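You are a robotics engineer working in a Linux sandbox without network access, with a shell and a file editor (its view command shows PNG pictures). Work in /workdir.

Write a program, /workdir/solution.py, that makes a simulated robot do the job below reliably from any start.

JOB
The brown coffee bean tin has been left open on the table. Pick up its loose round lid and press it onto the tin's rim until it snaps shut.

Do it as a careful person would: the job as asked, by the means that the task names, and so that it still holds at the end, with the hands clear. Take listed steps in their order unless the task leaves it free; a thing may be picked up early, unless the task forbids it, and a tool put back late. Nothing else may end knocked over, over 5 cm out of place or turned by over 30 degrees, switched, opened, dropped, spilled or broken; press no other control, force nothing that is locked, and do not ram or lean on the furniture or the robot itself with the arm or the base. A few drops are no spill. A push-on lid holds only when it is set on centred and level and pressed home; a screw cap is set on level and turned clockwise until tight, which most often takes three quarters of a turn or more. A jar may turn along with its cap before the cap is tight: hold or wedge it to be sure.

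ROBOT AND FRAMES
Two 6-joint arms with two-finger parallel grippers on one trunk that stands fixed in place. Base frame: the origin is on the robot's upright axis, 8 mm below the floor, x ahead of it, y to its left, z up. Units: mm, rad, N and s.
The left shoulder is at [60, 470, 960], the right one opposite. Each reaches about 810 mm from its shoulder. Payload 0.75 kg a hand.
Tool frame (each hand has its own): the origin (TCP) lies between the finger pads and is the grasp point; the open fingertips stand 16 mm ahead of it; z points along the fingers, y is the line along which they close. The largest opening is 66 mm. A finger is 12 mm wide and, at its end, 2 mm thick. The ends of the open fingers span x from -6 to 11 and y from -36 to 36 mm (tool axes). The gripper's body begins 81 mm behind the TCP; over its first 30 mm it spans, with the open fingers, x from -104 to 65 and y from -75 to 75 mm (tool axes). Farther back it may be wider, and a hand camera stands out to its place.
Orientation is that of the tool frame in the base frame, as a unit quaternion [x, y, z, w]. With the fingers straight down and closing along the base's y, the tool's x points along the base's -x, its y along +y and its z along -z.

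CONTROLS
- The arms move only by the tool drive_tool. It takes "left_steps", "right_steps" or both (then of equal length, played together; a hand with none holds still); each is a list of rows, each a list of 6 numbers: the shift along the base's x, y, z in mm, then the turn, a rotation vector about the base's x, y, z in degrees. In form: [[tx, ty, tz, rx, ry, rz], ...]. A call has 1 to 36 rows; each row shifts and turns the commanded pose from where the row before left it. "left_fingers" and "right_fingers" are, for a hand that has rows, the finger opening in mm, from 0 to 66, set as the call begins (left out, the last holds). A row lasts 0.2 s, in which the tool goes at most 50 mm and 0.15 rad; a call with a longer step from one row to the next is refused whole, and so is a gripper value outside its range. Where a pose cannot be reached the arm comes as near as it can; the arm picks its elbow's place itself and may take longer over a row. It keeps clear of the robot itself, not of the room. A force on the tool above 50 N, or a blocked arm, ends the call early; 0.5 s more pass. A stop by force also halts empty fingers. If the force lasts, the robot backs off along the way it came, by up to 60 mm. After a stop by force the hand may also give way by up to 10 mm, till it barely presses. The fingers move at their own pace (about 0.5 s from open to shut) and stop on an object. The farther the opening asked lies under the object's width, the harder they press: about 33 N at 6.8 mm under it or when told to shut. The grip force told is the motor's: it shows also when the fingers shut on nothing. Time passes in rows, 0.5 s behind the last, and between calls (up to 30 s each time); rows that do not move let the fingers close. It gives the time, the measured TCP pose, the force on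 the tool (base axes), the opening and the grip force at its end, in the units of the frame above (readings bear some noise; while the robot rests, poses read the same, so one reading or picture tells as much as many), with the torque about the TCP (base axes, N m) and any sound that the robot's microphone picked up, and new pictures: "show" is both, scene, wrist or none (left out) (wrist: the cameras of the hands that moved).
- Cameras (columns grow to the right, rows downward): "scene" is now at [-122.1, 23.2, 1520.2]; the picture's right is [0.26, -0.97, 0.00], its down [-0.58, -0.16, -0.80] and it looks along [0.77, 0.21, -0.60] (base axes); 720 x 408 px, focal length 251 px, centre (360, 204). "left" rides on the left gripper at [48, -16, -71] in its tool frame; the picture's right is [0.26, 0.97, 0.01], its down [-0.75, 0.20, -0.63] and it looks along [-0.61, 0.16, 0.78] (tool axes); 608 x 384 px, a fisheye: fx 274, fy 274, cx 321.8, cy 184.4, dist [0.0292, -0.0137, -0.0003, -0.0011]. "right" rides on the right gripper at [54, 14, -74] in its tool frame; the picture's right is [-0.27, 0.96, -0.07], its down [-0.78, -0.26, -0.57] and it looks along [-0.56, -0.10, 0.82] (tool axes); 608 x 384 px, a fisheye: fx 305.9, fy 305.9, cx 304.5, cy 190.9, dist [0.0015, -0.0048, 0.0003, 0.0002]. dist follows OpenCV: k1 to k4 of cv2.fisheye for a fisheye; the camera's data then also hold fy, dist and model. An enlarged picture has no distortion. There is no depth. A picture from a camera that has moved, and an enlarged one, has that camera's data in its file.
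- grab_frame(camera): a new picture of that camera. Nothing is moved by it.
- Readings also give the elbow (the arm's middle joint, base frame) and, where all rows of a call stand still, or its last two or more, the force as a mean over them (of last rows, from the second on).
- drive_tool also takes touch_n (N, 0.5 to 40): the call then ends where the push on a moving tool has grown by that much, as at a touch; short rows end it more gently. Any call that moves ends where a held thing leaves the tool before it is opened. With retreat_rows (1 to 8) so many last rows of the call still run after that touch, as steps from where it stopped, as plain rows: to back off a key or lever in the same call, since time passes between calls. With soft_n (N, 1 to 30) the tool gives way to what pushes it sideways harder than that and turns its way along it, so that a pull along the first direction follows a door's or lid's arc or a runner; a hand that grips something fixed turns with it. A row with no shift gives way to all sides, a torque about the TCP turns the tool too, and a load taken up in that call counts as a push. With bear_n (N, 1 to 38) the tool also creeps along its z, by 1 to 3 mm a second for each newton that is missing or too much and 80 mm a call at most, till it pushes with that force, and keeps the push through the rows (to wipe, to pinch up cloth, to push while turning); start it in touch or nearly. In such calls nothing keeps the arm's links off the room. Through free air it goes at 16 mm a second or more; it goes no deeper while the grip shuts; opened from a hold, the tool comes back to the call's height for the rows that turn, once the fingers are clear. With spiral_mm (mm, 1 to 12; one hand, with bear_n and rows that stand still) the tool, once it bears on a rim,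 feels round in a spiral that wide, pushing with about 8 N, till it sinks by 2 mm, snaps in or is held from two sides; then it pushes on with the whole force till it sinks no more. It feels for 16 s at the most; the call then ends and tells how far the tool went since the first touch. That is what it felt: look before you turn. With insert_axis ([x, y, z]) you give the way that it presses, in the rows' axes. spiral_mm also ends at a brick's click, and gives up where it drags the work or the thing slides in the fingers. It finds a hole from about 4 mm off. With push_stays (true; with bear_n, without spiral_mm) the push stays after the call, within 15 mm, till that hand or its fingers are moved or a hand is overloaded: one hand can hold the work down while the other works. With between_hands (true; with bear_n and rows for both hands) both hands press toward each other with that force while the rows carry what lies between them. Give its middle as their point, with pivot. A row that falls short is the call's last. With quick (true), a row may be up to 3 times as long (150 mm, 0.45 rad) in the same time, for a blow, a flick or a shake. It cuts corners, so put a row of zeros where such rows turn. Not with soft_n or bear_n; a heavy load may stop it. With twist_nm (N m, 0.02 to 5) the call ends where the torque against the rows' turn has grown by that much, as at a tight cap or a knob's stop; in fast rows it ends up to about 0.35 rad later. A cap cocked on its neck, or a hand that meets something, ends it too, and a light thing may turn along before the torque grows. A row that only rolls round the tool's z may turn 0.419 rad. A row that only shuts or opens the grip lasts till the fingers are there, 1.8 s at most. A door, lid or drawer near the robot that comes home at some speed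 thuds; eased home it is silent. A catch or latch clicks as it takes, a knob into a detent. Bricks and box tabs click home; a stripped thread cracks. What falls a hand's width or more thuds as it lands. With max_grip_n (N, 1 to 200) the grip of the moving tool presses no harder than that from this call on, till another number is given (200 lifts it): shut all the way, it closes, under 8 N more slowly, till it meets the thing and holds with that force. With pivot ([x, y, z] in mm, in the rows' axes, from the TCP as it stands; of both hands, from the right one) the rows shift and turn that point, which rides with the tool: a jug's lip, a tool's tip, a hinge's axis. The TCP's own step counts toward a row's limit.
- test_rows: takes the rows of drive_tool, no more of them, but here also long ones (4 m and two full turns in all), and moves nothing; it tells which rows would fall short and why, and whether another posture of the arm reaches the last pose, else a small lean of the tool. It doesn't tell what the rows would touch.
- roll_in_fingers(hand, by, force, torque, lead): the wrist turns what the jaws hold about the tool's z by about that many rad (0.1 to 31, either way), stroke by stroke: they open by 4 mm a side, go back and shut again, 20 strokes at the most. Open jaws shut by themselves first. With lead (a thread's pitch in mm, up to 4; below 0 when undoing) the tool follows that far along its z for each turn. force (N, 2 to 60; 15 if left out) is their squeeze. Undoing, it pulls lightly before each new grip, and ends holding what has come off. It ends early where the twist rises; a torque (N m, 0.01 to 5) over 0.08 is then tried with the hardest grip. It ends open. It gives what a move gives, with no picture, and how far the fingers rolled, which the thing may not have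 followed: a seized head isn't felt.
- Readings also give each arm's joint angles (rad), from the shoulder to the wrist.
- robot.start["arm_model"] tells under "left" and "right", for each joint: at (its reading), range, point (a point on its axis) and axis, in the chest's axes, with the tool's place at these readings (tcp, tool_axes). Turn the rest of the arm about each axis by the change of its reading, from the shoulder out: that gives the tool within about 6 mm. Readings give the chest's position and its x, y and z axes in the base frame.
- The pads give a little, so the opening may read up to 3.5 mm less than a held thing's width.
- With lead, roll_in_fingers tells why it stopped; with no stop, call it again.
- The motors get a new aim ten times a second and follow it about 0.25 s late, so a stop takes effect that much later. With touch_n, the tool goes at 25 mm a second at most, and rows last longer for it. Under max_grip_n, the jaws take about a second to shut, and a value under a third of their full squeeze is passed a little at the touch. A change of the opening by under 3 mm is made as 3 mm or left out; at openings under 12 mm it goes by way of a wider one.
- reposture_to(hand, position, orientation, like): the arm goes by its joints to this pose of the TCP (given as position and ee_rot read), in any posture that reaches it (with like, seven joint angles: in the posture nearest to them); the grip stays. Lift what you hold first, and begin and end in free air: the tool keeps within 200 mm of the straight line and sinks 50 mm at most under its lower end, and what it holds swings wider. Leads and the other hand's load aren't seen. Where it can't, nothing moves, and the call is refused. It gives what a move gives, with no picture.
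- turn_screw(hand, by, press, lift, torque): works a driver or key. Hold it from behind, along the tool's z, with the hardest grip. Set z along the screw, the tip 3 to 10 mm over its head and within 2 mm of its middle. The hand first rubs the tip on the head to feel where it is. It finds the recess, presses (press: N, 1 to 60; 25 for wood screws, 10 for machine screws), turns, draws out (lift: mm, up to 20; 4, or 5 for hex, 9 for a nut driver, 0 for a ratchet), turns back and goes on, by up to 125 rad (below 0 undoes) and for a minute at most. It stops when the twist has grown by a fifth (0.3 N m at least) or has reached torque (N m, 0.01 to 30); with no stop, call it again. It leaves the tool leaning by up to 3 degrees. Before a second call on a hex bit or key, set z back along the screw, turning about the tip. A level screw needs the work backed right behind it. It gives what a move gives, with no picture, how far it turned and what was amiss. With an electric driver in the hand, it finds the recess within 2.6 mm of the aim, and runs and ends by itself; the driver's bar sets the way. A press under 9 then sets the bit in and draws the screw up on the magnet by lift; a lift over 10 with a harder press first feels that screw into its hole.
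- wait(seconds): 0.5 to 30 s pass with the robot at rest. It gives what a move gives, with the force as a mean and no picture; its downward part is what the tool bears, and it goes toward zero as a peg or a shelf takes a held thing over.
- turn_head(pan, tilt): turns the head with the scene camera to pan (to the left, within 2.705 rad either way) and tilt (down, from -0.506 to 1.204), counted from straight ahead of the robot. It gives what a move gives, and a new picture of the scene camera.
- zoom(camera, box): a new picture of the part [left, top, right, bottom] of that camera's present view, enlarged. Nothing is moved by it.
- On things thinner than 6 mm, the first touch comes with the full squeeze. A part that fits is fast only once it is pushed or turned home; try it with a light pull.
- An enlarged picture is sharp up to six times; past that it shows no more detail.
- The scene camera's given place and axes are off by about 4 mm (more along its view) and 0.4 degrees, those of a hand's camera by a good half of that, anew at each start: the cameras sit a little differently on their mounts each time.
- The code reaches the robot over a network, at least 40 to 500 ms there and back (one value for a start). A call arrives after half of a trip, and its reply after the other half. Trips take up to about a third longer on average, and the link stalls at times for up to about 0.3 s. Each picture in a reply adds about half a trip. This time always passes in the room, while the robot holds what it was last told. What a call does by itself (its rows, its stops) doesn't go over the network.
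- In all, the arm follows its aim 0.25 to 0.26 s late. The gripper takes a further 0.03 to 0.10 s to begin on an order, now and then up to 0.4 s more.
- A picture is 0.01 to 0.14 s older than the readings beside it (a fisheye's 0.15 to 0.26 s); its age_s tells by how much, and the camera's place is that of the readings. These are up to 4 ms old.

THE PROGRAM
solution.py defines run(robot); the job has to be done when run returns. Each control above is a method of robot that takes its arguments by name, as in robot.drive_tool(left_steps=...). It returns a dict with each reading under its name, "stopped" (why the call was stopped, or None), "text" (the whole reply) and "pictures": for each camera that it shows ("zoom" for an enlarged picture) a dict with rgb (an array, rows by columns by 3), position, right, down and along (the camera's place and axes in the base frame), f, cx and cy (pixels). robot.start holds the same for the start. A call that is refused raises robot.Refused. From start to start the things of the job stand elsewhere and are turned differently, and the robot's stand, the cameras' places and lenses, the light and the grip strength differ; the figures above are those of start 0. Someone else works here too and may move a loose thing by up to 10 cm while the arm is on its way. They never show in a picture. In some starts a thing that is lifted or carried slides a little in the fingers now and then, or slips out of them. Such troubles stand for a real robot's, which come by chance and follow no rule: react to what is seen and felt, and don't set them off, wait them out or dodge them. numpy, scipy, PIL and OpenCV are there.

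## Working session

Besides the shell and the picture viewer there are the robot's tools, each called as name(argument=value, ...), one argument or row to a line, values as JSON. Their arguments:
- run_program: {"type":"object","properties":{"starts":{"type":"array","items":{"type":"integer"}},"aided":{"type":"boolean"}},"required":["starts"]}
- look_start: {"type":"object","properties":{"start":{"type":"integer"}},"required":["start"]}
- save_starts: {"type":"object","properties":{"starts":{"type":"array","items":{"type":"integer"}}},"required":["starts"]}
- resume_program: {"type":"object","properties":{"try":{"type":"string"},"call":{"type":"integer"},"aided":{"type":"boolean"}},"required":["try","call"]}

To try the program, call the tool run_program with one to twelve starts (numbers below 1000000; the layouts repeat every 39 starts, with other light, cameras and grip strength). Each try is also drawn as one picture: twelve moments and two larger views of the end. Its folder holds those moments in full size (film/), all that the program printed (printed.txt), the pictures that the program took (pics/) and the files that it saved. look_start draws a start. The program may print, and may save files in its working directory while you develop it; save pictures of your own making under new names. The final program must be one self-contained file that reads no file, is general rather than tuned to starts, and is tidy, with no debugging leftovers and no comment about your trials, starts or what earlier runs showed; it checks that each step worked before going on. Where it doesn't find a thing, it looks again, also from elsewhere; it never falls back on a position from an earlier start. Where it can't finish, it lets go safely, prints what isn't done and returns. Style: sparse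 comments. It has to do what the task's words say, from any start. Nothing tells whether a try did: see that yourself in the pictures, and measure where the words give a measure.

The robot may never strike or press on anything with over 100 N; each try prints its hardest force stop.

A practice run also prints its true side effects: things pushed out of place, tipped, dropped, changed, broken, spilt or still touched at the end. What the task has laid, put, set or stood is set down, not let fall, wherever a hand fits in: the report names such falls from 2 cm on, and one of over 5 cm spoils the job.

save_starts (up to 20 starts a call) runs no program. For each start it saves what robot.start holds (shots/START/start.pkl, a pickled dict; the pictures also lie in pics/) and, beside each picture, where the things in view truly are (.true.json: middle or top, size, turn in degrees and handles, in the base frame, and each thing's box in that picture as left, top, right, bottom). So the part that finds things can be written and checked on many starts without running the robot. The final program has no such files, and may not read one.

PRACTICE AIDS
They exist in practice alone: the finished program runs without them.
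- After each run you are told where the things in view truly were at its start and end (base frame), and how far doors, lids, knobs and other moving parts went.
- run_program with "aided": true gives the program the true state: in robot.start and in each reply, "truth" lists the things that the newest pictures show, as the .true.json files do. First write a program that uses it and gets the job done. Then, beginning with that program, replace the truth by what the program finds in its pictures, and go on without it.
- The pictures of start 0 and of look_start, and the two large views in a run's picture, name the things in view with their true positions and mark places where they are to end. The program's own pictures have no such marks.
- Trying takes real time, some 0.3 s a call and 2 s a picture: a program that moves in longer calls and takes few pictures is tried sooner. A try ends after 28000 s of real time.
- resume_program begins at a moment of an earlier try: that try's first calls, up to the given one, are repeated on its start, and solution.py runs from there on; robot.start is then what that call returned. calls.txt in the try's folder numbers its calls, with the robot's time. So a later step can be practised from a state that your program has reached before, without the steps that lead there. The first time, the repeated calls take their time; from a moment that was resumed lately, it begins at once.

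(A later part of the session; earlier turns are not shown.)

```bash
cd /workdir && sed -n 1,520p solution.py
```

```text
"""Shut the open brown tin with its push-on lid.

The lid is wider than the jaws, so it is slid part way over the table's edge, taken by its
faces, laid on the rim, pushed onto its seat and pressed home with the shut fingers.
Between the steps the head looks at the table afresh, and what it sees decides what comes next.
"""
import copy
from contextlib import suppress
from functools import cached_property
from itertools import product

import cv2
import numpy as np
from scipy.optimize import least_squares
from scipy.spatial.transform import Rotation

UP = np.array([0.0, 0.0, 1.0])
DEG = np.pi / 180
CIRCLE = np.array([[np.cos(a), np.sin(a), 0.0] for a in np.arange(0, 360, 5) * DEG])
RANDOM = np.random.default_rng(0)
TIP = 14.0
FISHEYE_FIELD = 1.1
STAND_FRONT, STAND_TOP = 180.0, 833.0
WORKSPACE = np.array([[250, 430, 720], [250, -430, 720], [850, 0, 850]])
LID_RADIUS, LID_HEIGHT, LID_PLATE = 45.5, 12.0, 3.0
TIN_RADIUS, TIN_HEIGHT = 42.0, 116.0
HOVER = 85.0  # fingertips over what they are about to touch
LEDGE = 18.0  # the lid's middle inside the table's edge, for the grasp
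HOLD_BACK = 12.0  # the sliding fingers behind the lid's middle
BITE = 4.5  # fingertips past the lid's rim; deeper, the rim sinks in behind the pads
JAWS_OPEN, JAWS_READY, JAWS_EMPTY = 66.0, 32.0, 1.5
FLAT_HOLD = LID_HEIGHT - 2.2  # the least opening with the rim on the pads
SKIRT_HOLD = 8.0  # the most opening with the lid swung round and pinched by its skirt
LAY_SHORT = 7.0  # the lid's middle short of the tin's as it is let go
SEATED = 3.5  # the most jut of a lid that lies on its seat
NOSE, NOSE_RADIUS = np.array([2.5, 0.0, 10.0]), 6.0  # the shut fingertips as a ball, in the tool's frame
WEDGE = np.vstack(np.linspace(list(product((-3, 8), (-2, 2), [16])),
                              list(product((-10, 13), (-13, 13), [-8]))))  # the same as points on their edges


class Setback(Exception):
    """A step did not work out."""


def expect(fact, otherwise):
    if not fact:
        raise Setback(otherwise)


def unit(v):
    v = np.asarray(v, float)
    return v / (np.linalg.norm(v, axis=-1, keepdims=True) + 1e-12)


def norm(v):
    return np.linalg.norm(v, axis=-1)


def flat(v):
    return np.asarray(v, float) * [1, 1, 0]


def rot(vector):
    return Rotation.from_rotvec(vector).as_matrix()


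def rotvec(matrix):
    return Rotation.from_matrix(matrix).as_rotvec()


def heading(angle):
    return np.array([np.cos(angle), np.sin(angle), 0.0])


def bearing(v):
    return np.arctan2(v[1], v[0])


def turn_between(a, b):
    return unit(np.cross(a, b)) * np.arccos(np.clip(a @ b, -1, 1))


def attitude(azimuth, dip, side):
    """Tool axes with the fingers dipped and closing in the upright plane; side +1 has y up."""
    z = heading(azimuth) * np.cos(dip) - UP * np.sin(dip)
    x = side * heading(azimuth + np.pi / 2)
    return np.column_stack([x, np.cross(z, x), z])


class View:
    """A picture with its camera."""

    def __init__(self, data):
        self.rgb = cv2.GaussianBlur(np.asarray(data["rgb"], np.float32), (0, 0), 0.7)
        self.p = np.array(data["position"], float)
        self.R = Rotation.from_matrix(np.column_stack([data["right"], data["down"], data["along"]])).as_matrix()
        self.f = np.array([data["f"], data.get("fy", data["f"])], float)
        self.c = np.array([data["cx"], data["cy"]], float) - 0.5
        self.dist = np.array(data["dist"], float) if data.get("model") == "fisheye" else None
        self.size = np.array(self.rgb.shape[1::-1])
        self.blind = np.zeros(self.rgb.shape[:2], bool)

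    def _bend(self, theta):
        return theta * (1 + sum(k * theta ** (2 * i + 2) for i, k in enumerate(self.dist)))

    def project(self, points):
        q = (np.asarray(points, float) - self.p) @ self.R
        if self.dist is None:
            return self.c + self.f * q[..., :2] / np.maximum(q[..., 2:], 1.0)
        r = norm(q[..., :2])[..., None] + 1e-9
        return self.c + self.f * self._bend(np.arctan2(r, q[..., 2:])) * q[..., :2] / r

    def rays(self, pixels):
        q = (np.asarray(pixels, float) - self.c) / self.f
        r = norm(q)[..., None] + 1e-9
        theta = np.arctan(r)
        for _ in range(0 if self.dist is None else 8):
            theta = theta + r - self._bend(theta)
        return np.concatenate([q / r * np.sin(theta), np.cos(theta)], -1) @ self.R.T

    def on_level(self, pixels, z):
        d = self.rays(pixels)
        return self.p + d * (z - self.p[2]) / np.minimum(d[..., 2:], -0.05)

    def cover(self, points, grow=0):
        """Mask of the convex shape that the points span in the picture."""
        mask = np.zeros(self.blind.shape, np.uint8)
        hull = cv2.convexHull(np.clip(self.project(points), -5000, 5000).round().astype(np.int32))
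        cv2.fillConvexPoly(mask, hull, 1)
        if grow:
            cv2.polylines(mask, [hull], True, int(grow > 0), 2 * abs(grow))
        return mask > 0

    def shows(self, pixels, hidden):
        inside = ((pixels > 3) & (pixels < self.size - 4)).all(-1)
        return inside & ~pick(hidden, pixels)

    @cached_property
    def all_rays(self):
        return self.rays(np.dstack(np.meshgrid(*map(np.arange, self.size))))

    @cached_property
    def white(self):
        pixels = self.rgb[::4, ::4].reshape(-1, 3)
        least = pixels.min(1)
        return np.median(pixels[least >= np.percentile(least, 80)], axis=0)

    @cached_property
    def light(self):
        return (self.rgb / self.white).mean(2)

    @cached_property
    def dark(self):
        return 1 - self.light

    @cached_property
    def brown(self):
        r, g, b = np.log(self.rgb / self.white + 0.04).transpose(2, 0, 1)
        return np.clip(np.minimum(1.9 * (r - g), 1.3 * (r - b)), 0, 1.2)


def pick(image, pixels):
    u = np.clip(np.rint(pixels[..., 0]).astype(int), 0, image.shape[1] - 1)
    v = np.clip(np.rint(pixels[..., 1]).astype(int), 0, image.shape[0] - 1)
    return image[v, u]


def sample(image, pixels):
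    grid = pixels.astype(np.float32)
    return cv2.remap(image, grid[..., 0], grid[..., 1], cv2.INTER_LINEAR, borderMode=cv2.BORDER_REPLICATE)


class Body:
    """A rigid shape whose outline can be fitted to a picture. The map named by cue falls across it."""

    cue = "brown"
    support = 0.0
    seen = 0.0

    def __init__(self, p, R):
        self.p, self.R = np.array(p, float), R

    def moved(self, shift, turn=(0, 0, 0), pivot=None):
        pivot = self.p if pivot is None else pivot
        other = copy.copy(self)
        other.p, other.R = pivot + rot(turn) @ (self.p - pivot) + shift, rot(turn) @ self.R
        return other

    def held_at(self, p, R):
        """This body, given in a tool's frame, with the tool at a pose."""
        return self.moved(p, rotvec(R), np.zeros(3))

    def place(self, local):
        return self.p + np.asarray(local, float) @ self.R.T

    def trace(self, view):
        """Outline points, their pixels and the outward normals in the picture."""
        points, tangents, inner = self.outline((view.p - self.p) @ self.R)
        pixels = view.project(self.place(points))
        normals = unit(view.project(self.place(points + 0.1 * tangents)) - pixels)[:, ::-1] * [1, -1]
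        normals *= np.sign((normals * (pixels - view.project(self.place(inner)))).sum(1, keepdims=True))
        return self.place(points), pixels, normals


class Drum(Body):
    """A cylinder that hangs down from the middle of its top."""

    def __init__(self, p, radius, height, R=np.eye(3)):
        super().__init__(p, R)
        self.radius, self.height = radius, height

    @property
    def axis(self):
        return self.R[:, 2]

    def ring(self, share=1.0, depth=0.0):
        return self.place(CIRCLE * self.radius * share - UP * depth)

    def hull(self):
        return np.vstack([self.ring(1, depth) for depth in np.linspace(0, self.height, 4)])

    def cover(self, view, margin):
        """Mask of the drum in the picture, grown by a margin in mm."""
        eye, rays = (view.p - self.p) @ self.R, view.all_rays @ self.R + 1e-9
        ends = (np.array([margin, -self.height - margin]) - eye[2]) / rays[..., 2:]
        nearest = np.clip(-(rays[..., :2] @ eye[:2]) / norm(rays[..., :2]) ** 2, ends.min(2), ends.max(2))
        return (nearest > 0) & (norm(eye[:2] + nearest[..., None] * rays[..., :2]) < self.radius + margin)

    def outline(self, eye):
        facing = CIRCLE @ eye > self.radius
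        top, foot = CIRCLE[facing != (eye[2] > 0)], CIRCLE[facing != (eye[2] < -self.height)]
        points = [top * self.radius, foot * self.radius - UP * self.height]
        tangents = [np.cross(UP, top), np.cross(UP, foot)]
        depths = np.linspace(2, self.height - 2, max(4, int(self.height / 4)))[:, None]
        for side in (1, -1):
            flank = heading(bearing(eye) + side * np.arccos(min(1.0, self.radius / norm(eye[:2]))))
            if facing.any():
                points.append(flank * self.radius - UP * depths)
                tangents.append(UP + 0 * depths)
        return np.vstack(points), np.vstack(tangents), -UP * self.height / 2


class OpenTin(Drum):
    """A drum whose outline takes in the near edge of its mouth."""

    def outline(self, eye):
        points, tangents, inner = super().outline(eye)
        mouth = CIRCLE[CIRCLE @ eye > self.radius] * (self.radius - 2.5)
        return (np.vstack([points, mouth]), np.vstack([tangents, unit(np.cross(UP, mouth))]),
                np.vstack([0 * points + inner, 0 * mouth]))


class Edge(Body):
    """The table's upper edge: x points into the table, y runs along it."""

    cue = "light"

    @property
    def inward(self):
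        return self.R[:, 0]

    @property
    def along(self):
        return self.R[:, 1]

    def depth(self, points):
        return (points - self.p) @ self.inward

    def outline(self, eye):
        points = np.outer(np.linspace(-260, 260, 105), [0, 1, 0])
        return points, 0 * points + [0, 1, 0], points + [5, 0, 0]


class Fingers(Body):
    """The ends of both fingers, as the hand's own camera sees them."""

    cue = "dark"
    LINES = np.array([[[8.5, 3.8, 13], [15.2, 18.2, -20]], [[-2.9, 0.3, 13], [-20.1, 5.0, -35]]])

    def __init__(self, p, R, opening):
        super().__init__(p, R)
        self.opening = opening

    def both(self, local):
        local = np.asarray(local, float) + [0, self.opening / 2, 0]
        return local, local * [1, -1, 1]

    def outline(self, eye):
        points = np.vstack([np.linspace(a, b, 16) for a, b in self.LINES])
        tangents = np.repeat(unit(self.LINES[:, 1] - self.LINES[:, 0]), 16, axis=0)
        inner = 0 * points + self.LINES.mean((0, 1))
        return np.vstack(self.both(points)), np.vstack([tangents, tangents * [1, -1, 1]]), np.vstack(self.both(inner))

    def cover(self, view, grow):
        wedge = [[x, y, z] for z, sides, thick in ((16, (-4, 9), 2), (-5, (-9, 13), 14), (-25, (-15, 16), 26),
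                                                   (-58, (-24, 16), 36)) for x in sides for y in (0, thick)]
        knuckle = [[x, y, z] for x in (-14, 16) for y in (20, 46) for z in (-26, -55)]
        return np.any([view.cover(self.place(part), grow) for shape in (wedge, knuckle)
                       for part in self.both(shape)], axis=0)


def pixel_rates(view, body, points, sigma):
    """How the points' pixels move with the body's six motions, each in units of its sigma."""
    moves = np.concatenate([np.eye(3)[:, None] + 0 * points, np.cross(np.eye(3)[:, None], points - body.p)])
    return (view.project(points + 1e-3 * sigma[:, None, None] * moves) - view.project(points)) / 1e-3


def search(view, body, sigma, hidden):
    """Coarse to fine: move the outline to where the cue falls off all around it."""
    cue, seen = getattr(view, body.cue), (~hidden).astype(np.float32)
    state, spread = np.zeros(6), np.eye(6)
    pose = body
    for blur in (6, 4, 3, 2, 1.5):
        soft = cv2.GaussianBlur(cue * seen, (0, 0), blur) / (cv2.GaussianBlur(seen, (0, 0), blur) + 1e-3)
        fall = -np.dstack(np.gradient(soft)[::-1]) * seen[..., None] * blur
        fall[[0, -1]] = fall[:, [0, -1]] = 0
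        core = cv2.erode(cue * seen, np.ones((2 * int(blur) + 1,) * 2), borderValue=0)
        within = np.clip(4 * core - 1.2, 0, 1) * (body.cue == "brown")
        points, pixels, normals = pose.trace(view)
        rates, base = pixel_rates(view, pose, points, sigma), state
        for count in (4000 if blur == 6 else 800, 800):
            trials = RANDOM.multivariate_normal(state, spread, count)
            at = pixels + np.tensordot(trials - base, rates, 1)
            match = np.tanh(8 * (pick(fall, at) * normals).sum(2)) - pick(within, at)
            score = match.mean(1) - 0.004 * (trials ** 2).sum(1)
            best = trials[np.argsort(-score)[:30]]
            state, spread = best.mean(0), 1.3 * np.cov(best.T) + 0.1 * spread
        pose = body.moved(*np.split(state * sigma, 2))
    return state


def find_edges(view, cue, pixels, normals, reach):
    """For each outline pixel, the offset along its normal to the likeliest edge, and that edge's weight."""
    steps = np.arange(-reach - 3, reach + 3.1, 0.5)
    at = pixels[:, None] + steps[:, None] * normals[:, None]
    beside = normals[:, None, ::-1] * [1, -1]
    rgb = sum(sample(view.rgb, at + k * beside) for k in (-1, 0, 1)) / 3
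    level = sum(sample(cue, at + k * beside) for k in (-1, 0, 1)) / 3
    contrast = norm(rgb[:, 8:-4] - rgb[:, 4:-8]) / view.white.mean()
    fall = np.clip((level[:, 1:-11] - level[:, 11:-1]) / 0.25, 0, 1)
    rows = np.arange(len(pixels))
    peaks = (contrast[:, 1:-1] >= contrast[:, :-2]) & (contrast[:, 1:-1] >= contrast[:, 2:])
    score = peaks * (np.minimum(contrast / 0.12, 1) * fall)[:, 1:-1]
    k = np.argmax(score * (1 + 0.3 * contrast[:, 1:-1] - 0.3 * np.abs(steps[7:-7]) / reach), axis=1)
    a, b, c = (contrast[rows, k + i] for i in range(3))
    return steps[k + 7] + np.clip(0.25 * (c - a) / (2 * b - a - c + 1e-6), -0.25, 0.25), score[rows, k]


def fit(view, body, shift, tilt=0.0, yaw=0.0, hidden=None):
    """The body's pose in the picture, given how far (one sigma) it may be from where it is thought to be.

    The result tells the share of its outline that is in sight (seen), and of that on a true edge (support).
    """
    hidden = view.blind if hidden is None else view.blind | hidden
    sigma = np.r_[shift * np.ones(3), tilt, tilt, yaw] + 1e-6
    state = search(view, body, sigma, hidden)
    for reach in (5, 4, 3, 2, 2):
        pose = body.moved(*np.split(state * sigma, 2))
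        points, pixels, normals = pose.trace(view)
        shown = view.shows(pixels, hidden)
        offsets, weights = find_edges(view, getattr(view, body.cue), pixels, normals, reach)
        rates = (pixel_rates(view, pose, points, sigma) * normals).sum(2).T
        step = np.zeros(6)
        for _ in range(5):
            w = shown * weights / (1 + ((offsets - rates @ step) / (0.3 * reach)) ** 2)
            step = np.linalg.solve(rates.T * w @ rates + np.eye(6), rates.T * w @ offsets - state)
        state = state + step
    pose = body.moved(*np.split(state * sigma, 2))
    hits = shown & (weights > 0.3) & (np.abs(offsets - rates @ step) < 1.2)
    pose.seen, pose.support = shown.mean(), hits.sum() / max(shown.sum(), 12)
    return pose


def best_fit(view, body, shift, tilt=0.0, hidden=None):
    """The search can settle on a wrong outline, so it is repeated from the guess and from the best so far."""
    best = fit(view, body, shift, tilt, hidden=hidden)
    for again in range(4):
        if best.support < 0.95:
            found = fit(view, body if again % 2 else best, shift, tilt, hidden=hidden)
            best = max(best, found, key=lambda pose: pose.support)
    return best


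def brown_spots(view, z, hidden):
    """Places at height z in the thick of the larger brown patches."""
    mask = cv2.morphologyEx(((view.brown > 0.3) & ~hidden).astype(np.uint8), cv2.MORPH_OPEN, np.ones((3, 3)))
    depth = cv2.distanceTransform(np.pad(mask, 1), cv2.DIST_L2, 5)[1:-1, 1:-1].copy()
    spots = []
    while len(spots) < 8 and depth.max() > 4:
        v, u = np.unravel_index(np.argmax(depth), depth.shape)
        place = view.on_level([u, v], z)
        radius = depth[v, u] * norm(place - view.p) / view.f[0]
        around = pick(view.light, view.project(place + 90 * CIRCLE))
        if 7 < radius < 70 and norm(place[:2]) < 1100 and np.mean(around > 0.55) > 0.25:
            spots.append(place)
        cv2.circle(depth, (int(u), int(v)), int(1.2 * depth[v, u]) + 10, 0, -1)
    return spots


def face_colour(view, drum, hidden):
    """The brown share of the drum's top, and how unevenly bright it is."""
    pixels = view.project(np.vstack([drum.ring(share) for share in (0.2, 0.4, 0.6, 0.8)]))
    pixels = pixels[view.shows(pixels, hidden)]
    if len(pixels) < 20:
        return 0.0, 0.0
    low, high = np.percentile(pick(view.rgb, pixels)[:, 0], [10, 95])
    return np.mean(pick(view.brown, pixels) > 0.2), 1 - low / high


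def shows_hollow(view, lid, hidden):
    """Upside down, a lid shows its inner wall, in another shade than its floor."""
    far = CIRCLE @ unit(flat(lid.p - view.p)) > 0.5
    wall, floor = view.project(lid.ring(0.92, 6)[far]), view.project(lid.ring(0.8, 10)[far])
    shade = np.log(cv2.GaussianBlur(view.light, (0, 0), 1.5) + 0.02)
    steps = np.abs(pick(shade, wall) - pick(shade, floor))[view.shows(wall, hidden) & view.shows(floor, hidden)]
    return steps.sum() > 0.12 * len(steps)


def find_tin(view):
    found = []
    for place, shift in product(brown_spots(view, STAND_TOP, view.blind), (6, 20)):
        tin = Drum(place, TIN_RADIUS, TIN_HEIGHT)
        tin = fit(view, fit(view, tin, [1.5 * shift, shift, shift]), shift)
        if tin.support > 0.45 and tin.seen > 0.5 and face_colour(view, tin, view.blind)[0] > 0.75:
            found.append(tin)
    return max(found, key=lambda tin: tin.support, default=None)


def find_lid(view, tin, slack=0.0):
    hidden = view.blind | tin.cover(view, 4)
    found = []
    for place in brown_spots(view, tin.p[2] - tin.height + LID_HEIGHT, hidden):
        lid = Drum(place, LID_RADIUS, LID_HEIGHT)
        lid = fit(view, lid, [20, 20, 2 + 200 * slack], slack, hidden=hidden)
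        clear = lid.seen > 0.3 and lid.support > 0.85 - 0.2 * lid.seen
        if clear and norm(lid.p[:2]) < 850 and face_colour(view, lid, hidden)[0] > 0.85:
            found.append(lid)
    return max(found, key=lambda lid: lid.support * lid.seen, default=None)


def fit_tin_body(view, tin, shift, tilt=0.0):
    """Fit the tin by the part that no lid on it can hide."""
    return best_fit(view, tin, shift, tilt, hidden=Drum(tin.p + 16 * UP, tin.radius + 16, 24).cover(view, 0))


def lid_on(tin, offset):
    """The lid as it rests on the rim: off centre, it slopes down to the side where it juts out."""
    gaps = (0, 2, 5, 15, 30)
    R = rot(np.interp(norm(offset), gaps, (0, 7, 9.5, 12, 18)) * DEG * np.cross(UP, unit(offset))) @ tin.R
    middle = tin.p + offset + np.interp(norm(offset), gaps, (-0.5, 3, 4, 4.5, 2.5)) * UP
    return Drum(middle + LID_HEIGHT / 2 * R[:, 2], LID_RADIUS, LID_HEIGHT, R)


def find_lid_on_tin(view, tin):
    offsets = np.vstack([0 * UP, 4 * CIRCLE[::12], 18 * CIRCLE[::9]])
    hidden = Drum(tin.p - 12 * UP, tin.radius, tin.height - 12).cover(view, 1)
    beyond = (view.brown > 0.3) & ~view.blind & ~tin.cover(view, 2) & Drum(tin.p + 20 * UP, 80, 40).cover(view, 0)

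    def merit(lid):
        cover = lid.cover(view, 1)
        return lid.support - 4 * (beyond & ~cover).sum() / (cover.sum() + 1)

    return max((fit(view, lid_on(tin, offset), [4, 4, 2], 2 * DEG, hidden=hidden) for offset in offsets), key=merit)


def jut(lid, tin):
    """Which way the lid is off its seat, by its place and its slope; short where it is seated."""
    return flat(0.35 * (lid.p - tin.p) + lid.radius * (lid.axis - tin.axis))


def find_edge(view, near, table_z, hidden):
    """The table's edge that faces the robot and is nearest to a place on the table."""
    soft = cv2.GaussianBlur(view.light, (0, 0), 1.2)
    fall = -np.dstack(np.gradient(soft)[::-1]) * ~hidden[..., None]
    fall[[0, -1]] = fall[:, [0, -1]] = 0
    near = np.array([near[0], near[1], table_z])
    gaps, run = np.arange(-10, 330, 2.0), np.linspace(-260, 260, 53)
    best = (0, None)
    for angle in np.arange(-70, 70, 0.7) * DEG:
        inward = heading(angle)
        points = near - gaps[:, None, None] * inward + run[:, None] * heading(angle + np.pi / 2)
        pixels = view.project(points)
        normals = unit(pixels[:, -1] - pixels[:, 0])[:, None, ::-1] * [1, -1]
        bright = pick(soft, pixels - 5 * normals) > 0.5
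        score = (np.tanh(25 * (pick(fall, pixels) * normals).sum(2)) * (0.6 + 0.4 * bright)).mean(1)
        if score.max() > best[0]:
            best = (score.max(), angle, score)
    if best[0] < 0.25:
        return None
    top, angle, score = best
    # The top's side shows as a second line just beyond its upper edge.
    k = int(np.argmax(score))
    peaks = [i for i in range(max(1, k - 18), k) if score[i] > 0.35 * top and score[i] >= score[i - 1:i + 2].max()]
    edge = Edge(near - gaps[min(peaks + [k])] * heading(angle), rot(angle * UP))
    return fit(view, edge, [1, 1, 0], yaw=0.005, hidden=hidden)


def find_other_tins(view, tin, edge, hidden):
    """Shut tins of any colour, found by their outline."""
    soft = cv2.GaussianBlur(np.log(view.light + 0.05), (0, 0), 0.8)
    slope = np.dstack(np.gradient(soft)[::-1]) * ~hidden[..., None]
    slope[[0, -1]] = slope[:, [0, -1]] = 0
    radius, height = tin.radius * LID_RADIUS / TIN_RADIUS, tin.height + LID_PLATE
    ring, foot = CIRCLE[::3], CIRCLE[21:52:3]
    flanks = np.array([[0, side * tin.radius, -depth] for side in (1, -1) for depth in np.linspace(20, height - 8, 8)])
    outline = np.vstack([radius * ring, tin.radius * foot - height * UP, flanks])
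    tangents = np.vstack([np.cross(UP, ring), np.cross(UP, foot), 0 * flanks + UP])
    tops = edge.place(list(product(np.arange(30, 420, 3.0), np.arange(-450, 450, 3.0), [height])))
    away = unit(flat(tops - view.p))
    axes = np.stack([away, np.cross(UP, away), 0 * away + UP], axis=1)
    pixels = view.project(tops[:, None] + outline @ axes)
    normals = unit(view.project(tops[:, None] + (outline + tangents) @ axes) - pixels)[..., ::-1] * [1, -1]
    slopes = pick(slope, pixels)
    across = np.abs((slopes * normals).sum(2))
    score = (np.tanh(100 * across) * (across / (norm(slopes) + 1e-6)) ** 8).mean(1)
    found = []
    while score.max() > 0.5 and len(found) < 3:
        found.append(Drum(tops[np.argmax(score)], radius, height))
        score[norm(tops - found[-1].p) < 2 * radius] = 0
    return found
```

```bash
cd /workdir && sed -n 520,980p solution.py
```

```text
    return found


class Arm:
    """One arm: its kinematics, and moves that make up for the sag and friction of its joints."""

    STIFFNESS = np.array([300.0, 185.0, 330.0, 190.0, 190.0, 190.0]) * 1000
    ZERO_ERROR = np.array([0.7, 0.7, 0.7, 2.5, 2.5, 2.5]) * DEG
    LEVEL_WRIST = np.array([0, 0, 2, 0, -1, np.pi / 2])
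    FINGER = np.array([[2, 2, 10, 6], [0, 8, -10, 12], [0, 22, -40, 24], [0, 15, -70, 22]], float)
    PALM = np.array([[0, 55, -93, 25], [0, -55, -93, 25], [0, 0, -93, 30], [-82, 0, -115, 32], [-45, 0, -115, 25],
                     [0, 0, -135, 35], [0, 0, -170, 32], [0, 0, -200, 40]], float)

    def __init__(self, rig, name):
        self.rig, self.name = rig, name
        self.sign = 1 if name == "right" else -1
        model = rig.last["arm_model"][name]
        points = np.array(model["point"]) + rig.last["chest position"]
        self.shoulder = points[1]
        upper = points[3] - points[1]
        self.upper, self.fore = norm(upper), norm(points[5] - points[3])
        self.hand = norm(np.array(model["tcp"]) - model["point"][5])
        self.crank = np.arctan2(upper @ heading(self.sign * model["at"][0]), upper[2]) - model["at"][1]
        self.range = np.delete(model["range"], 2, axis=0)
        self.zero, self.lean, self.bias, self.push = np.zeros(6), np.zeros(6), np.zeros((2, 6)), np.zeros(3)
        self.rest = self.solve(self.shoulder + [250, 0, 130], np.diag([-1.0, 1, -1]))
        self.level_zero = np.zeros(6)
        self.load = None
        self.lens_support = -1.0
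        self.mount_camera(View(rig.last["pictures"][name]))
        self.guess_aim()

    def mount_camera(self, view):
        """The camera's pose on the hand, set right by the open fingers that show in its picture."""
        p, R = self.read_pose()
        fingers = fit(view, Fingers(p, R, self.opening), 2.5)
        if fingers.support > self.lens_support:
            self.lens_support = fingers.support
            self.lens = Body((view.p - (fingers.p if fingers.support > 0.75 else p)) @ R, R.T @ view.R)

    def guess_aim(self):
        self.goal, self.aim_known = self.q, False
        self.aim = self.pose(self.q - self.zero + self.band(self.q).mean(0))

    def calibrate(self, seen, known):
        """Shift the joints' zeros till a thing that the hand's camera saw is about where it is known to be."""
        q, p, R = self.q, self.p, self.R

        def carried(change):
            new_p, new_R = self.pose(q + change)
            return seen.moved(new_p - p, rotvec(new_R @ R.T), p)

        def miss(change):
            body = carried(change)
            return np.r_[(body.p - known.p) / 3, (body.axis - known.axis) / DEG, change / self.ZERO_ERROR]

        change = least_squares(miss, np.zeros(6)).x
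        self.set_zero(self.zero + change)
        return carried(change)

    def set_zero(self, zero):
        self.zero, self.goal = zero, self.goal + zero - self.zero

    def read(self, what):
        return np.array(self.rig.last[f"{self.name}_{what}"], float)

    def read_pose(self):
        return self.read("position"), Rotation.from_quat(self.read("ee_rot")).as_matrix()

    @property
    def q(self):
        rounded = np.delete(self.read("joint angles"), 2)
        exact = self.solve(*self.read_pose(), rounded, room=-0.1)
        return self.zero + (rounded if exact is None or norm(exact - rounded) > 0.05 else exact)

    @property
    def p(self):
        return self.pose(self.q)[0]

    @property
    def R(self):
        return self.pose(self.q)[1]

    @property
    def opening(self):
        return float(self.read("grip_width"))

    def solve(self, p, R, near=None, room=0.1):
        """Joint angles that reach a pose with some room to their limits, or None."""
        w = p - self.hand * R[:, 2] - self.shoulder
        d = norm(w)
        if not 150 < d < self.upper + self.fore - max(200 * room, 0.1):
            return None
        rise = np.arcsin(w[2] / d)
        upper = rise + np.arccos((self.upper ** 2 + d * d - self.fore ** 2) / (2 * self.upper * d))
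        fore = rise - np.arccos((self.fore ** 2 + d * d - self.upper ** 2) / (2 * self.fore * d))
        lift = np.pi / 2 - upper - self.crank
        M = Rotation.from_euler("ZY", [bearing(w), -fore]).as_matrix().T @ (R[:, ::-1] * [1, 1, -1])
        found = [np.array([self.sign * bearing(w), lift, np.pi / 2 - fore - lift,
                           self.sign * np.arctan2(s * M[1, 0], -s * M[2, 0]), s * np.arccos(np.clip(M[0, 0], -1, 1)),
                           self.sign * np.arctan2(s * M[0, 1], s * M[0, 2])]) for s in (1, -1)]
        q = min(found, key=lambda q: abs(q[3]) if near is None else norm(q - near))
        return q if np.minimum(q - self.range[:, 0], self.range[:, 1] - q).min() > room else None

    def chain(self, q):
        """Elbow, wrist and tool axes."""
        s = self.sign
        lift = q[1] + self.crank
        elbow = self.shoulder + self.upper * (heading(s * q[0]) * np.sin(lift) + UP * np.cos(lift))
        F = Rotation.from_euler("ZY", [s * q[0], q[1] + q[2] - np.pi / 2]).as_matrix()
        M = F @ Rotation.from_euler("XYX", [s * q[3], q[4], s * q[5]]).as_matrix()
        return elbow, elbow + self.fore * F[:, 0], M[:, ::-1] * [-1, 1, 1]

    def pose(self, q):
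        _, wrist, R = self.chain(q)
        return wrist + self.hand * R[:, 2], R

    def balls(self, q, opening):
        """Centres and radii of balls that fill the arm; the first four are the ends of the fingers."""
        elbow, wrist, R = self.chain(q)
        fingers = (self.FINGER + [0, opening / 2, 0, 0])[:, None] * [[1, 1, 1, 1], [1, -1, 1, 1]]
        hand = np.vstack([fingers.reshape(-1, 4), self.PALM, [*self.lens.place(-8 * UP), 18]])
        links = np.vstack([np.linspace(elbow, wrist, 6, endpoint=False), np.linspace(self.shoulder, elbow, 6)])
        centres = wrist + (hand[:, :3] + self.hand * UP) @ R.T
        return np.vstack([centres, links]), np.r_[hand[:, 3], np.full(len(links), 40.0)]

    def band(self, q):
        """How far the command leads each joint while it turns backward, and while it turns forward."""
        elbow = np.sin(q[1] + q[2]) + 0.25 * np.sin(q[1] + q[2] + q[4])
        shoulder = 1.8 * np.sin(q[1] + self.crank) + elbow
        return self.bias + 1e-3 * np.array([[-2.3, -10 - 16.3 * shoulder, 5 - 18 * elbow, -6, -5, -6],
                                            [2.3, 8 - 6.2 * shoulder, 9 - 7 * elbow, 6, 3, 6]])

    def strain(self, q, force):
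        """The lead of the joints that makes the fingertips push with a force."""
        if not np.any(force):
            return 0.0
        tips = np.array([p + TIP * R[:, 2] for p, R in map(self.pose, q + 1e-4 * np.eye(7, 6, -1))])
        return (tips[1:] - tips[0]) / 1e-4 @ force / self.STIFFNESS

    def drive(self, rows, fingers=None, **options):
        if fingers is not None:
            options[f"{self.name}_fingers"] = float(fingers)
        reply = self.rig.call("drive_tool", **{f"{self.name}_steps": np.asarray(rows, float).tolist()}, **options)
        if reply["stopped"] or "out of reach" in reply["text"] or "would meet" in reply["text"]:
            self.guess_aim()
            raise Setback(f"the {self.name} arm stopped short ({reply['stopped'] or 'out of reach'})")

    def follow(self, path, push=(0, 0, 0), free=True, **options):
        """Lead the joints along a path, ending with a push. The first row takes up the slack."""
        origin = self.q
        path = np.vstack([origin, path])
        steps = np.diff(path, axis=0)
        turning = np.abs(steps).sum(0) > 8e-4
        pushes = np.linspace(self.push if np.any(push) else push, push, len(path))
        rows, aim = [], self.aim
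        for q, step, force in zip(path, np.vstack([steps[:1], steps]), pushes):
            self.lean = np.where(turning & (step != 0), np.sign(step), self.lean)
            low, high = self.band(q)
            p, R = self.pose(q - self.zero + low + (high - low) * (self.lean + 1) / 2 + self.strain(q, force))
            shift, turn = p - aim[0], rotvec(R @ aim[1].T)
            parts = int(max(norm(shift) / 49, norm(turn) / 0.145)) + 1
            rows += [np.r_[shift, turn / DEG] / parts] * parts
            aim = p, R
        self.aim, self.goal, self.push = aim, path[-1], np.array(push, float)
        rows.append(np.zeros(6))
        for first in range(0, len(rows), 36):
            self.drive(rows[first:first + 36], **options)
        if free and not np.any(push):
            moved = (self.q - origin) * self.lean > 0.004
            lag = np.clip(self.goal - self.q, -0.012, 0.012)
            self.bias[(self.lean > 0).astype(int), range(6)] += 0.5 * moved * lag

    def line(self, q, p, R, step):
        """Joint path of a straight move."""
        path = [q]
        p0, R0 = self.pose(path[0])
        turn = rotvec(R @ R0.T)
        count = int(max(norm(p - p0) / step, norm(turn) / 0.05)) + 1
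        for share in np.arange(1, count + 1) / count:
            q = self.solve(p0 + share * (p - p0), rot(share * turn) @ R0, path[-1], room=0.03)
            if q is None or np.abs(q - path[-1]).max() > 0.6:
                raise Setback(f"the {self.name} arm can't reach")
            path.append(q)
        return path[1:]

    def go(self, places, R=None, step=10.0, **options):
        path = [self.q]
        for p in np.atleast_2d(places):
            path += self.line(path[-1], p, self.pose(self.goal)[1] if R is None else R, step)
        self.follow(path[1:], **options)

    def shift(self, move, **options):
        self.go(self.pose(self.goal)[0] + move, **options)

    def settle(self):
        """A move by the joints leaves no doubt about the pose that the arm is told."""
        p, R = self.pose(self.goal - self.zero + self.band(self.goal).mean(0))
        self.rig.call("reposture_to", hand=self.name, position=p.tolist(),
                      orientation=Rotation.from_matrix(R).as_quat().tolist(), like=np.insert(self.goal, 2, 0).tolist())
        self.aim, self.aim_known, self.bias = (p, R), True, np.zeros((2, 6))

    def grip(self, opening, rows=1, **options):
        self.drive(np.zeros((rows, 6)), opening, **options)


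class Rig:
    """The robot with its newest readings and its cameras."""

    def __init__(self, robot):
        self.robot = robot
        self.last = dict(robot.start)
        self.sounds = []
        self.arms = Arm(self, "left"), Arm(self, "right")
        self.head = self.pan = None

    def call(self, name, **arguments):
        try:
            reply = getattr(self.robot, name)(**arguments)
        except self.robot.Refused as refusal:
            for arm in self.arms:
                arm.guess_aim()
            raise Setback(f"{name} was refused: {refusal}")
        self.last.update(reply)
        self.sounds += [line for line in reply["text"].splitlines() if line.startswith("heard")]
        return reply

    @property
    def snapped(self):
        return any("snap" in sound for sound in self.sounds)

    def wide_view(self, pan):
        if pan != self.pan:
            self.head, self.pan = View(self.call("turn_head", pan=pan, tilt=0.86)["pictures"]["scene"]), pan
        return self.scene_view(WORKSPACE @ rot(1.3 * pan * UP).T)

    def scene_view(self, points, margin=0, hide_loads=True):
        """An enlarged picture from the head around the points, blind where the arms are."""
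        pixels = self.head.project(points)
        low = np.clip(pixels.min(0) - margin, 0, self.head.size - 40)
        high = np.clip(pixels.max(0) + margin, low + 40, self.head.size)
        view = View(self.call("zoom", camera="scene", box=[*low.tolist(), *high.tolist()])["pictures"]["zoom"])
        for arm in self.arms:
            for centre, radius in zip(*arm.balls(arm.q, arm.opening)):
                view.blind |= view.cover(centre + (radius + 8) * CIRCLE[::4] @ view.R.T)
            if arm.load and hide_loads:
                view.blind |= arm.load.held_at(arm.p, arm.R).cover(view, 15)
        return view

    def hand_picture(self, arm):
        return View(self.call("grab_frame", camera=arm.name)["pictures"][arm.name])

    def hand_view(self, arm):
        """A picture from a hand's camera, blind where the fingers are and outside the lens's circle."""
        view = self.hand_picture(arm)
        view.p, view.R = arm.p + arm.R @ arm.lens.p, arm.R @ arm.lens.R
        view.blind = view.all_rays @ view.R[:, 2] < np.cos(FISHEYE_FIELD)
        view.blind |= Fingers(arm.p, arm.R, arm.opening).cover(view, 4)
        return view


def cheapest(options, assess):
    """The best of some (cost, option) pairs. assess gives an option's further cost and its outcome."""
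    best = (np.inf, None)
    for cost, option in sorted(options, key=lambda pair: pair[0]):
        if cost >= best[0]:
            break
        further, outcome = assess(*option)
        if cost + further < best[0]:
            best = (cost + further, outcome)
    return best


class Scene:
    """Where things are, and how the arms can get at them."""

    def __init__(self, arms):
        self.arms = arms
        self.tin = self.lid = self.edge = None
        self.others = []
        self.slippery = self.upturned = False
        self.setbacks = 0

    def room(self, points, tin=True, table=True):
        """Distance from the points to the robot's stand, the table and what stands on it."""
        gaps = [(points[:, 0] - STAND_FRONT, points[:, 2] - STAND_TOP)]
        if table and self.edge:
            gaps.append((-self.edge.depth(points), points[:, 2] - self.edge.p[2]))
        for drum in self.others + [self.tin] * bool(tin and self.tin):
            gaps.append((norm(flat(points - drum.p)) - drum.radius, points[:, 2] - drum.p[2]))
        return np.min([np.hypot(np.maximum(a, 0), np.maximum(b, 0)) + np.minimum(np.maximum(a, b), 0)
                       for a, b in gaps], axis=0)

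    def clearance(self, arm, q, opening, **touching):
        """The arm's least room; the fingertips may come near what touching switches off."""
        centres, radii = arm.balls(q, opening)
        room = np.r_[self.room(centres[:4], **touching), self.room(centres[4:])] - radii
        if arm.load and not touching:
            room = np.r_[room, self.room(arm.load.held_at(*arm.pose(q)).hull()[::6])]
        return room.min()

    def hardship(self, arm, places, R, opening, near=None, **touching):
        """The cost of working at these places with one attitude, and the posture for the first."""
        postures = []
        for p in places:
            postures.append(arm.solve(p, R, postures[0] if postures else near))
            if postures[-1] is None or np.abs(postures[-1] - postures[0]).max() > 1.3:
                return np.inf, None
        room = min(self.clearance(arm, q, opening, **touching) for q in postures)
        bend = min(abs(q[4]) for q in postures)
        stretch = max(norm(arm.chain(q)[1] - arm.shoulder) for q in postures) - (arm.upper + arm.fore)
        if room < 6:
            return np.inf, None
        cost = 0.1 * max(0, 32 - room) ** 2 + 150 * max(0, 0.35 - bend) + 0.2 * max(0, stretch + 60)
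        # Chance grows with the setbacks in a row, so that a plan that fails is not made over and over.
        return cost + RANDOM.uniform(0, 40 * np.clip(self.setbacks - 1, 0, 4)), postures[0]

    def plan_touch(self, middles, offsets, **touching):
        """How to set shut fingers on the lid at these places: the cost, and the arm, posture and offset."""
        def assess(arm, R, offset):
            places = [middle + offset - TIP * R[:, 2] + height * UP for height in (HOVER, 0) for middle in middles]
            cost, q = self.hardship(arm, places, R, 0, **touching)
            return cost, (arm, q, offset)

        # Flat fingers reach farther; the hand then rolls its camera up, to keep a knuckle off the lid.
        slants = [(75, 0), (65, 0), (55, 0), (48, 0), (55, 60), (48, 60), (40, 60), (32, 60)]
        options = []
        for arm, side, (dip, roll), skew in product(self.arms, (1, -1), slants, (0, 20, -20, 40, -40)):
            reach = flat(np.mean(middles, axis=0) - arm.shoulder)
            R = attitude(bearing(reach) + skew * DEG, dip * DEG, side) @ rot(side * roll * DEG * UP)
            cost = 0.02 * (75 - dip) ** 2 + 0.3 * roll + 0.1 * abs(skew) + 0.01 * norm(reach)
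            cost += 4 * (1 - R[:, 0] @ self.edge.inward)
            options += [(cost + 0.2 * norm(offset - offsets[0]), (arm, R, offset)) for offset in offsets]
        return cheapest(options, assess)

    def near_side(self):
        """The way from the lid toward the nearer shoulder."""
        return unit(flat(min((arm.shoulder - self.lid.p for arm in self.arms), key=norm)))

    def plan_slide(self, spot):
        """The cost of sliding the lid, and the arm, posture and offset; the offset is None for a push from behind."""
        offsets = [HOLD_BACK * self.edge.inward + aside * self.edge.along for aside in (0, 26, -26)]
        if self.edge.depth(spot) > self.lid.radius:
            offsets.append(30 * self.near_side())
        way = np.linspace(self.lid.p, spot, 3)
        cost, plan = self.plan_touch(way, offsets, table=False)
        if not self.slippery:
            return cost, plan
        behind = way - (self.lid.radius + 24) * unit(spot - self.lid.p) - 5 * UP
        pushing, push = self.plan_touch([way[0], *behind], [0 * UP], table=False)
        return (pushing, (*push[:2], None)) if push else (cost + 200, plan)

    def grasp_places(self, lid, R):
        """Where the tool looks from afar and from near, gets ready, slips over the rim, grips, and lifts to."""
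        skew = np.clip(bearing(R[:, 2] @ self.edge.R), -25 * DEG, 25 * DEG)
        inward = heading(bearing(self.edge.inward) + skew)
        rim = lid.p - lid.radius * inward - lid.height / 2 * UP + (BITE - TIP - 8 * R[2, 2]) * R[:, 2] - 2 * R[:, 0]
        # The lower finger raises the near side till the lid lies along the fingers.
        slant = np.arctan(R[:, 1] @ inward / R[2, 1]) - 2 * DEG
        rise = 2 * lid.radius * (np.sin(slant) * UP + (1 - np.cos(slant)) * inward) + 6 * slant * inward
        around, grip = rim + 0.15 * rise, rim + rise
        ready = around - 10 * unit(flat(R[:, 2])) - 10 * inward
        return ready + 50 * UP - 10 * inward, ready + 25 * UP, ready, around, grip, grip + 30 * UP + 25 * inward

    def plan_grasp(self, spots):
        """The best of some (cost, place) pairs for the lid to be taken at, with the arm and its posture, or None."""
        def assess(arm, spot, R):
            places = self.grasp_places(self.lid.moved(spot - self.lid.p), R)
            cost, q = self.hardship(arm, places, R, JAWS_READY, arm.LEVEL_WRIST, table=False)
            lifted = spot + flat(places[5] - places[3])
            return cost + 5 * max(0, self.lid.radius + 15 - self.room(lifted[None], table=False)[0]), (spot, arm, q)

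        options = []
        for arm in self.arms:
            placing = self.plan_lay(arm, -arm.sign if self.upturned else arm.sign)[0]
            for (cost, spot), skew, dip in product(spots, range(-72, 73, 6), (8, 12, 16, 20, 24)):
                R = attitude(bearing(self.edge.inward) + skew * DEG, dip * DEG, arm.sign)
                options.append((cost + placing + 0.003 * skew ** 2 + 0.06 * (dip - 8) ** 2, (arm, spot, R)))
        return cheapest(options, assess)[1]

    def slide_spots(self, depth):
        """Places so far inside the table's edge that the lid can be slid to in a straight line, with their costs."""
        lid, edge = self.lid, self.edge
        nearest = lid.p - (edge.depth(lid.p) - depth) * edge.inward
        spots = []
        for aside in range(-200, 201, 25):
            spot = nearest + aside * edge.along
            room = self.room(np.linspace(lid.p, spot, 20), table=False) - lid.radius
            if room.min() > min(12, room[0] - 1):
                spots.append((self.plan_slide(spot)[0] + 0.08 * abs(aside), spot))
        return [(cost, spot) for cost, spot in spots if cost < np.inf]

    def next_spot(self):
        """Where to slide the lid: to the edge, or else nearer to it, or sideways past what is in the way."""
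        plan = self.plan_grasp(self.slide_spots(LEDGE))
        if plan:
            return plan[0]
        depth = self.edge.depth(self.lid.p)
        spots = [spot for _, spot in self.slide_spots(max(depth - 50, 60)) or self.slide_spots(max(depth, 60))]
        expect(spots, "the lid is out of reach")
        return max(spots, key=lambda spot: min(abs((spot - self.tin.p) @ self.edge.along), 130) - 0.1 * norm(spot))

    def plan_lay(self, arm, side):
        """How to lay the lid on the rim: the cost, and the posture to look from and the attitude to lay it with."""
        def assess(R):
            ahead = unit(flat(R[:, 2]))
            beside = self.tin.p - (self.tin.radius + 16) * ahead
            working = self.hardship(arm, [beside, beside - 35 * ahead], R, 40, arm.LEVEL_WRIST, tin=False)[0]
            dipped = attitude(bearing(ahead), 6 * DEG, side)
            looking, q = self.hardship(arm, [beside + 80 * UP - 10 * ahead], dipped, 12, arm.LEVEL_WRIST)
            return working + looking, (q, R)

        straight = bearing(self.tin.p - arm.shoulder)
        return cheapest([(0.002 * skew ** 2 + 10 * (dip + 9), [attitude(straight + skew * DEG, dip * DEG, side)])
                         for skew, dip in product(range(-80, 81, 10), (-9, -6, -3, 0))], assess)

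    def plan_press(self):
        """The arm, posture and offset to press with; a lid too far off is pressed short of its middle."""
        middle = flat(self.tin.p - self.lid.p) / 2
        for short in (0, 12, 24):
            plan = self.plan_touch([self.lid.p], [middle + short * self.near_side()], tin=False)[1]
            if plan:
                return plan
        raise Setback("the tin is out of reach")

    def route(self, arm, goal, opening):
        """A joint path to the goal that keeps clear, by way of raised postures if need be."""
        def escapes(q):
            p, R = arm.pose(q)
            ways = [(arm.solve(p - back * unit(flat(R[:, 2])) + up * UP, R, q, room=0.05))
                    for back, up in ((0, 60), (0, 150), (60, 30), (60, 130), (30, 230), (140, 160))]
            return [[]] + [[way] for way in ways if way is not None]

        def assess(*stops):
            path = [start]
            for stop in stops:
                span = max(norm(arm.pose(stop)[0] - arm.pose(path[-1])[0]) / 32, np.abs(stop - path[-1]).max() / 0.1)
                path += list(np.linspace(path[-1], stop, int(span) + 2)[1:])
            tips = np.array([arm.pose(q)[0] for q in path])
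            room = np.array([self.clearance(arm, q, opening) for q in path])
            wanted = np.minimum(*(room[end] + 0.15 * norm(tips - tips[end]) for end in (0, -1))).clip(max=40)
            return max(0, (wanted - room).max() - 3) ** 2, path[1:]

        start = arm.q
        ways = [out + back + [goal] for out, back in product(escapes(start), escapes(goal))]
        return cheapest([(np.abs(np.diff([start] + way, axis=0)).sum(), way) for way in ways], assess)[1]


class Job(Rig, Scene):
    """The steps of the job."""

    def __init__(self, robot):
        Rig.__init__(self, robot)
        Scene.__init__(self, self.arms)
        self.deeper = 0.0
        self.regrips = self.nudges = 0
        self.way_back = None
        self.unchecked = list(self.arms)

    def travel(self, arm, goal, fingers=None):
        opening = max(arm.opening, fingers or 0)
```

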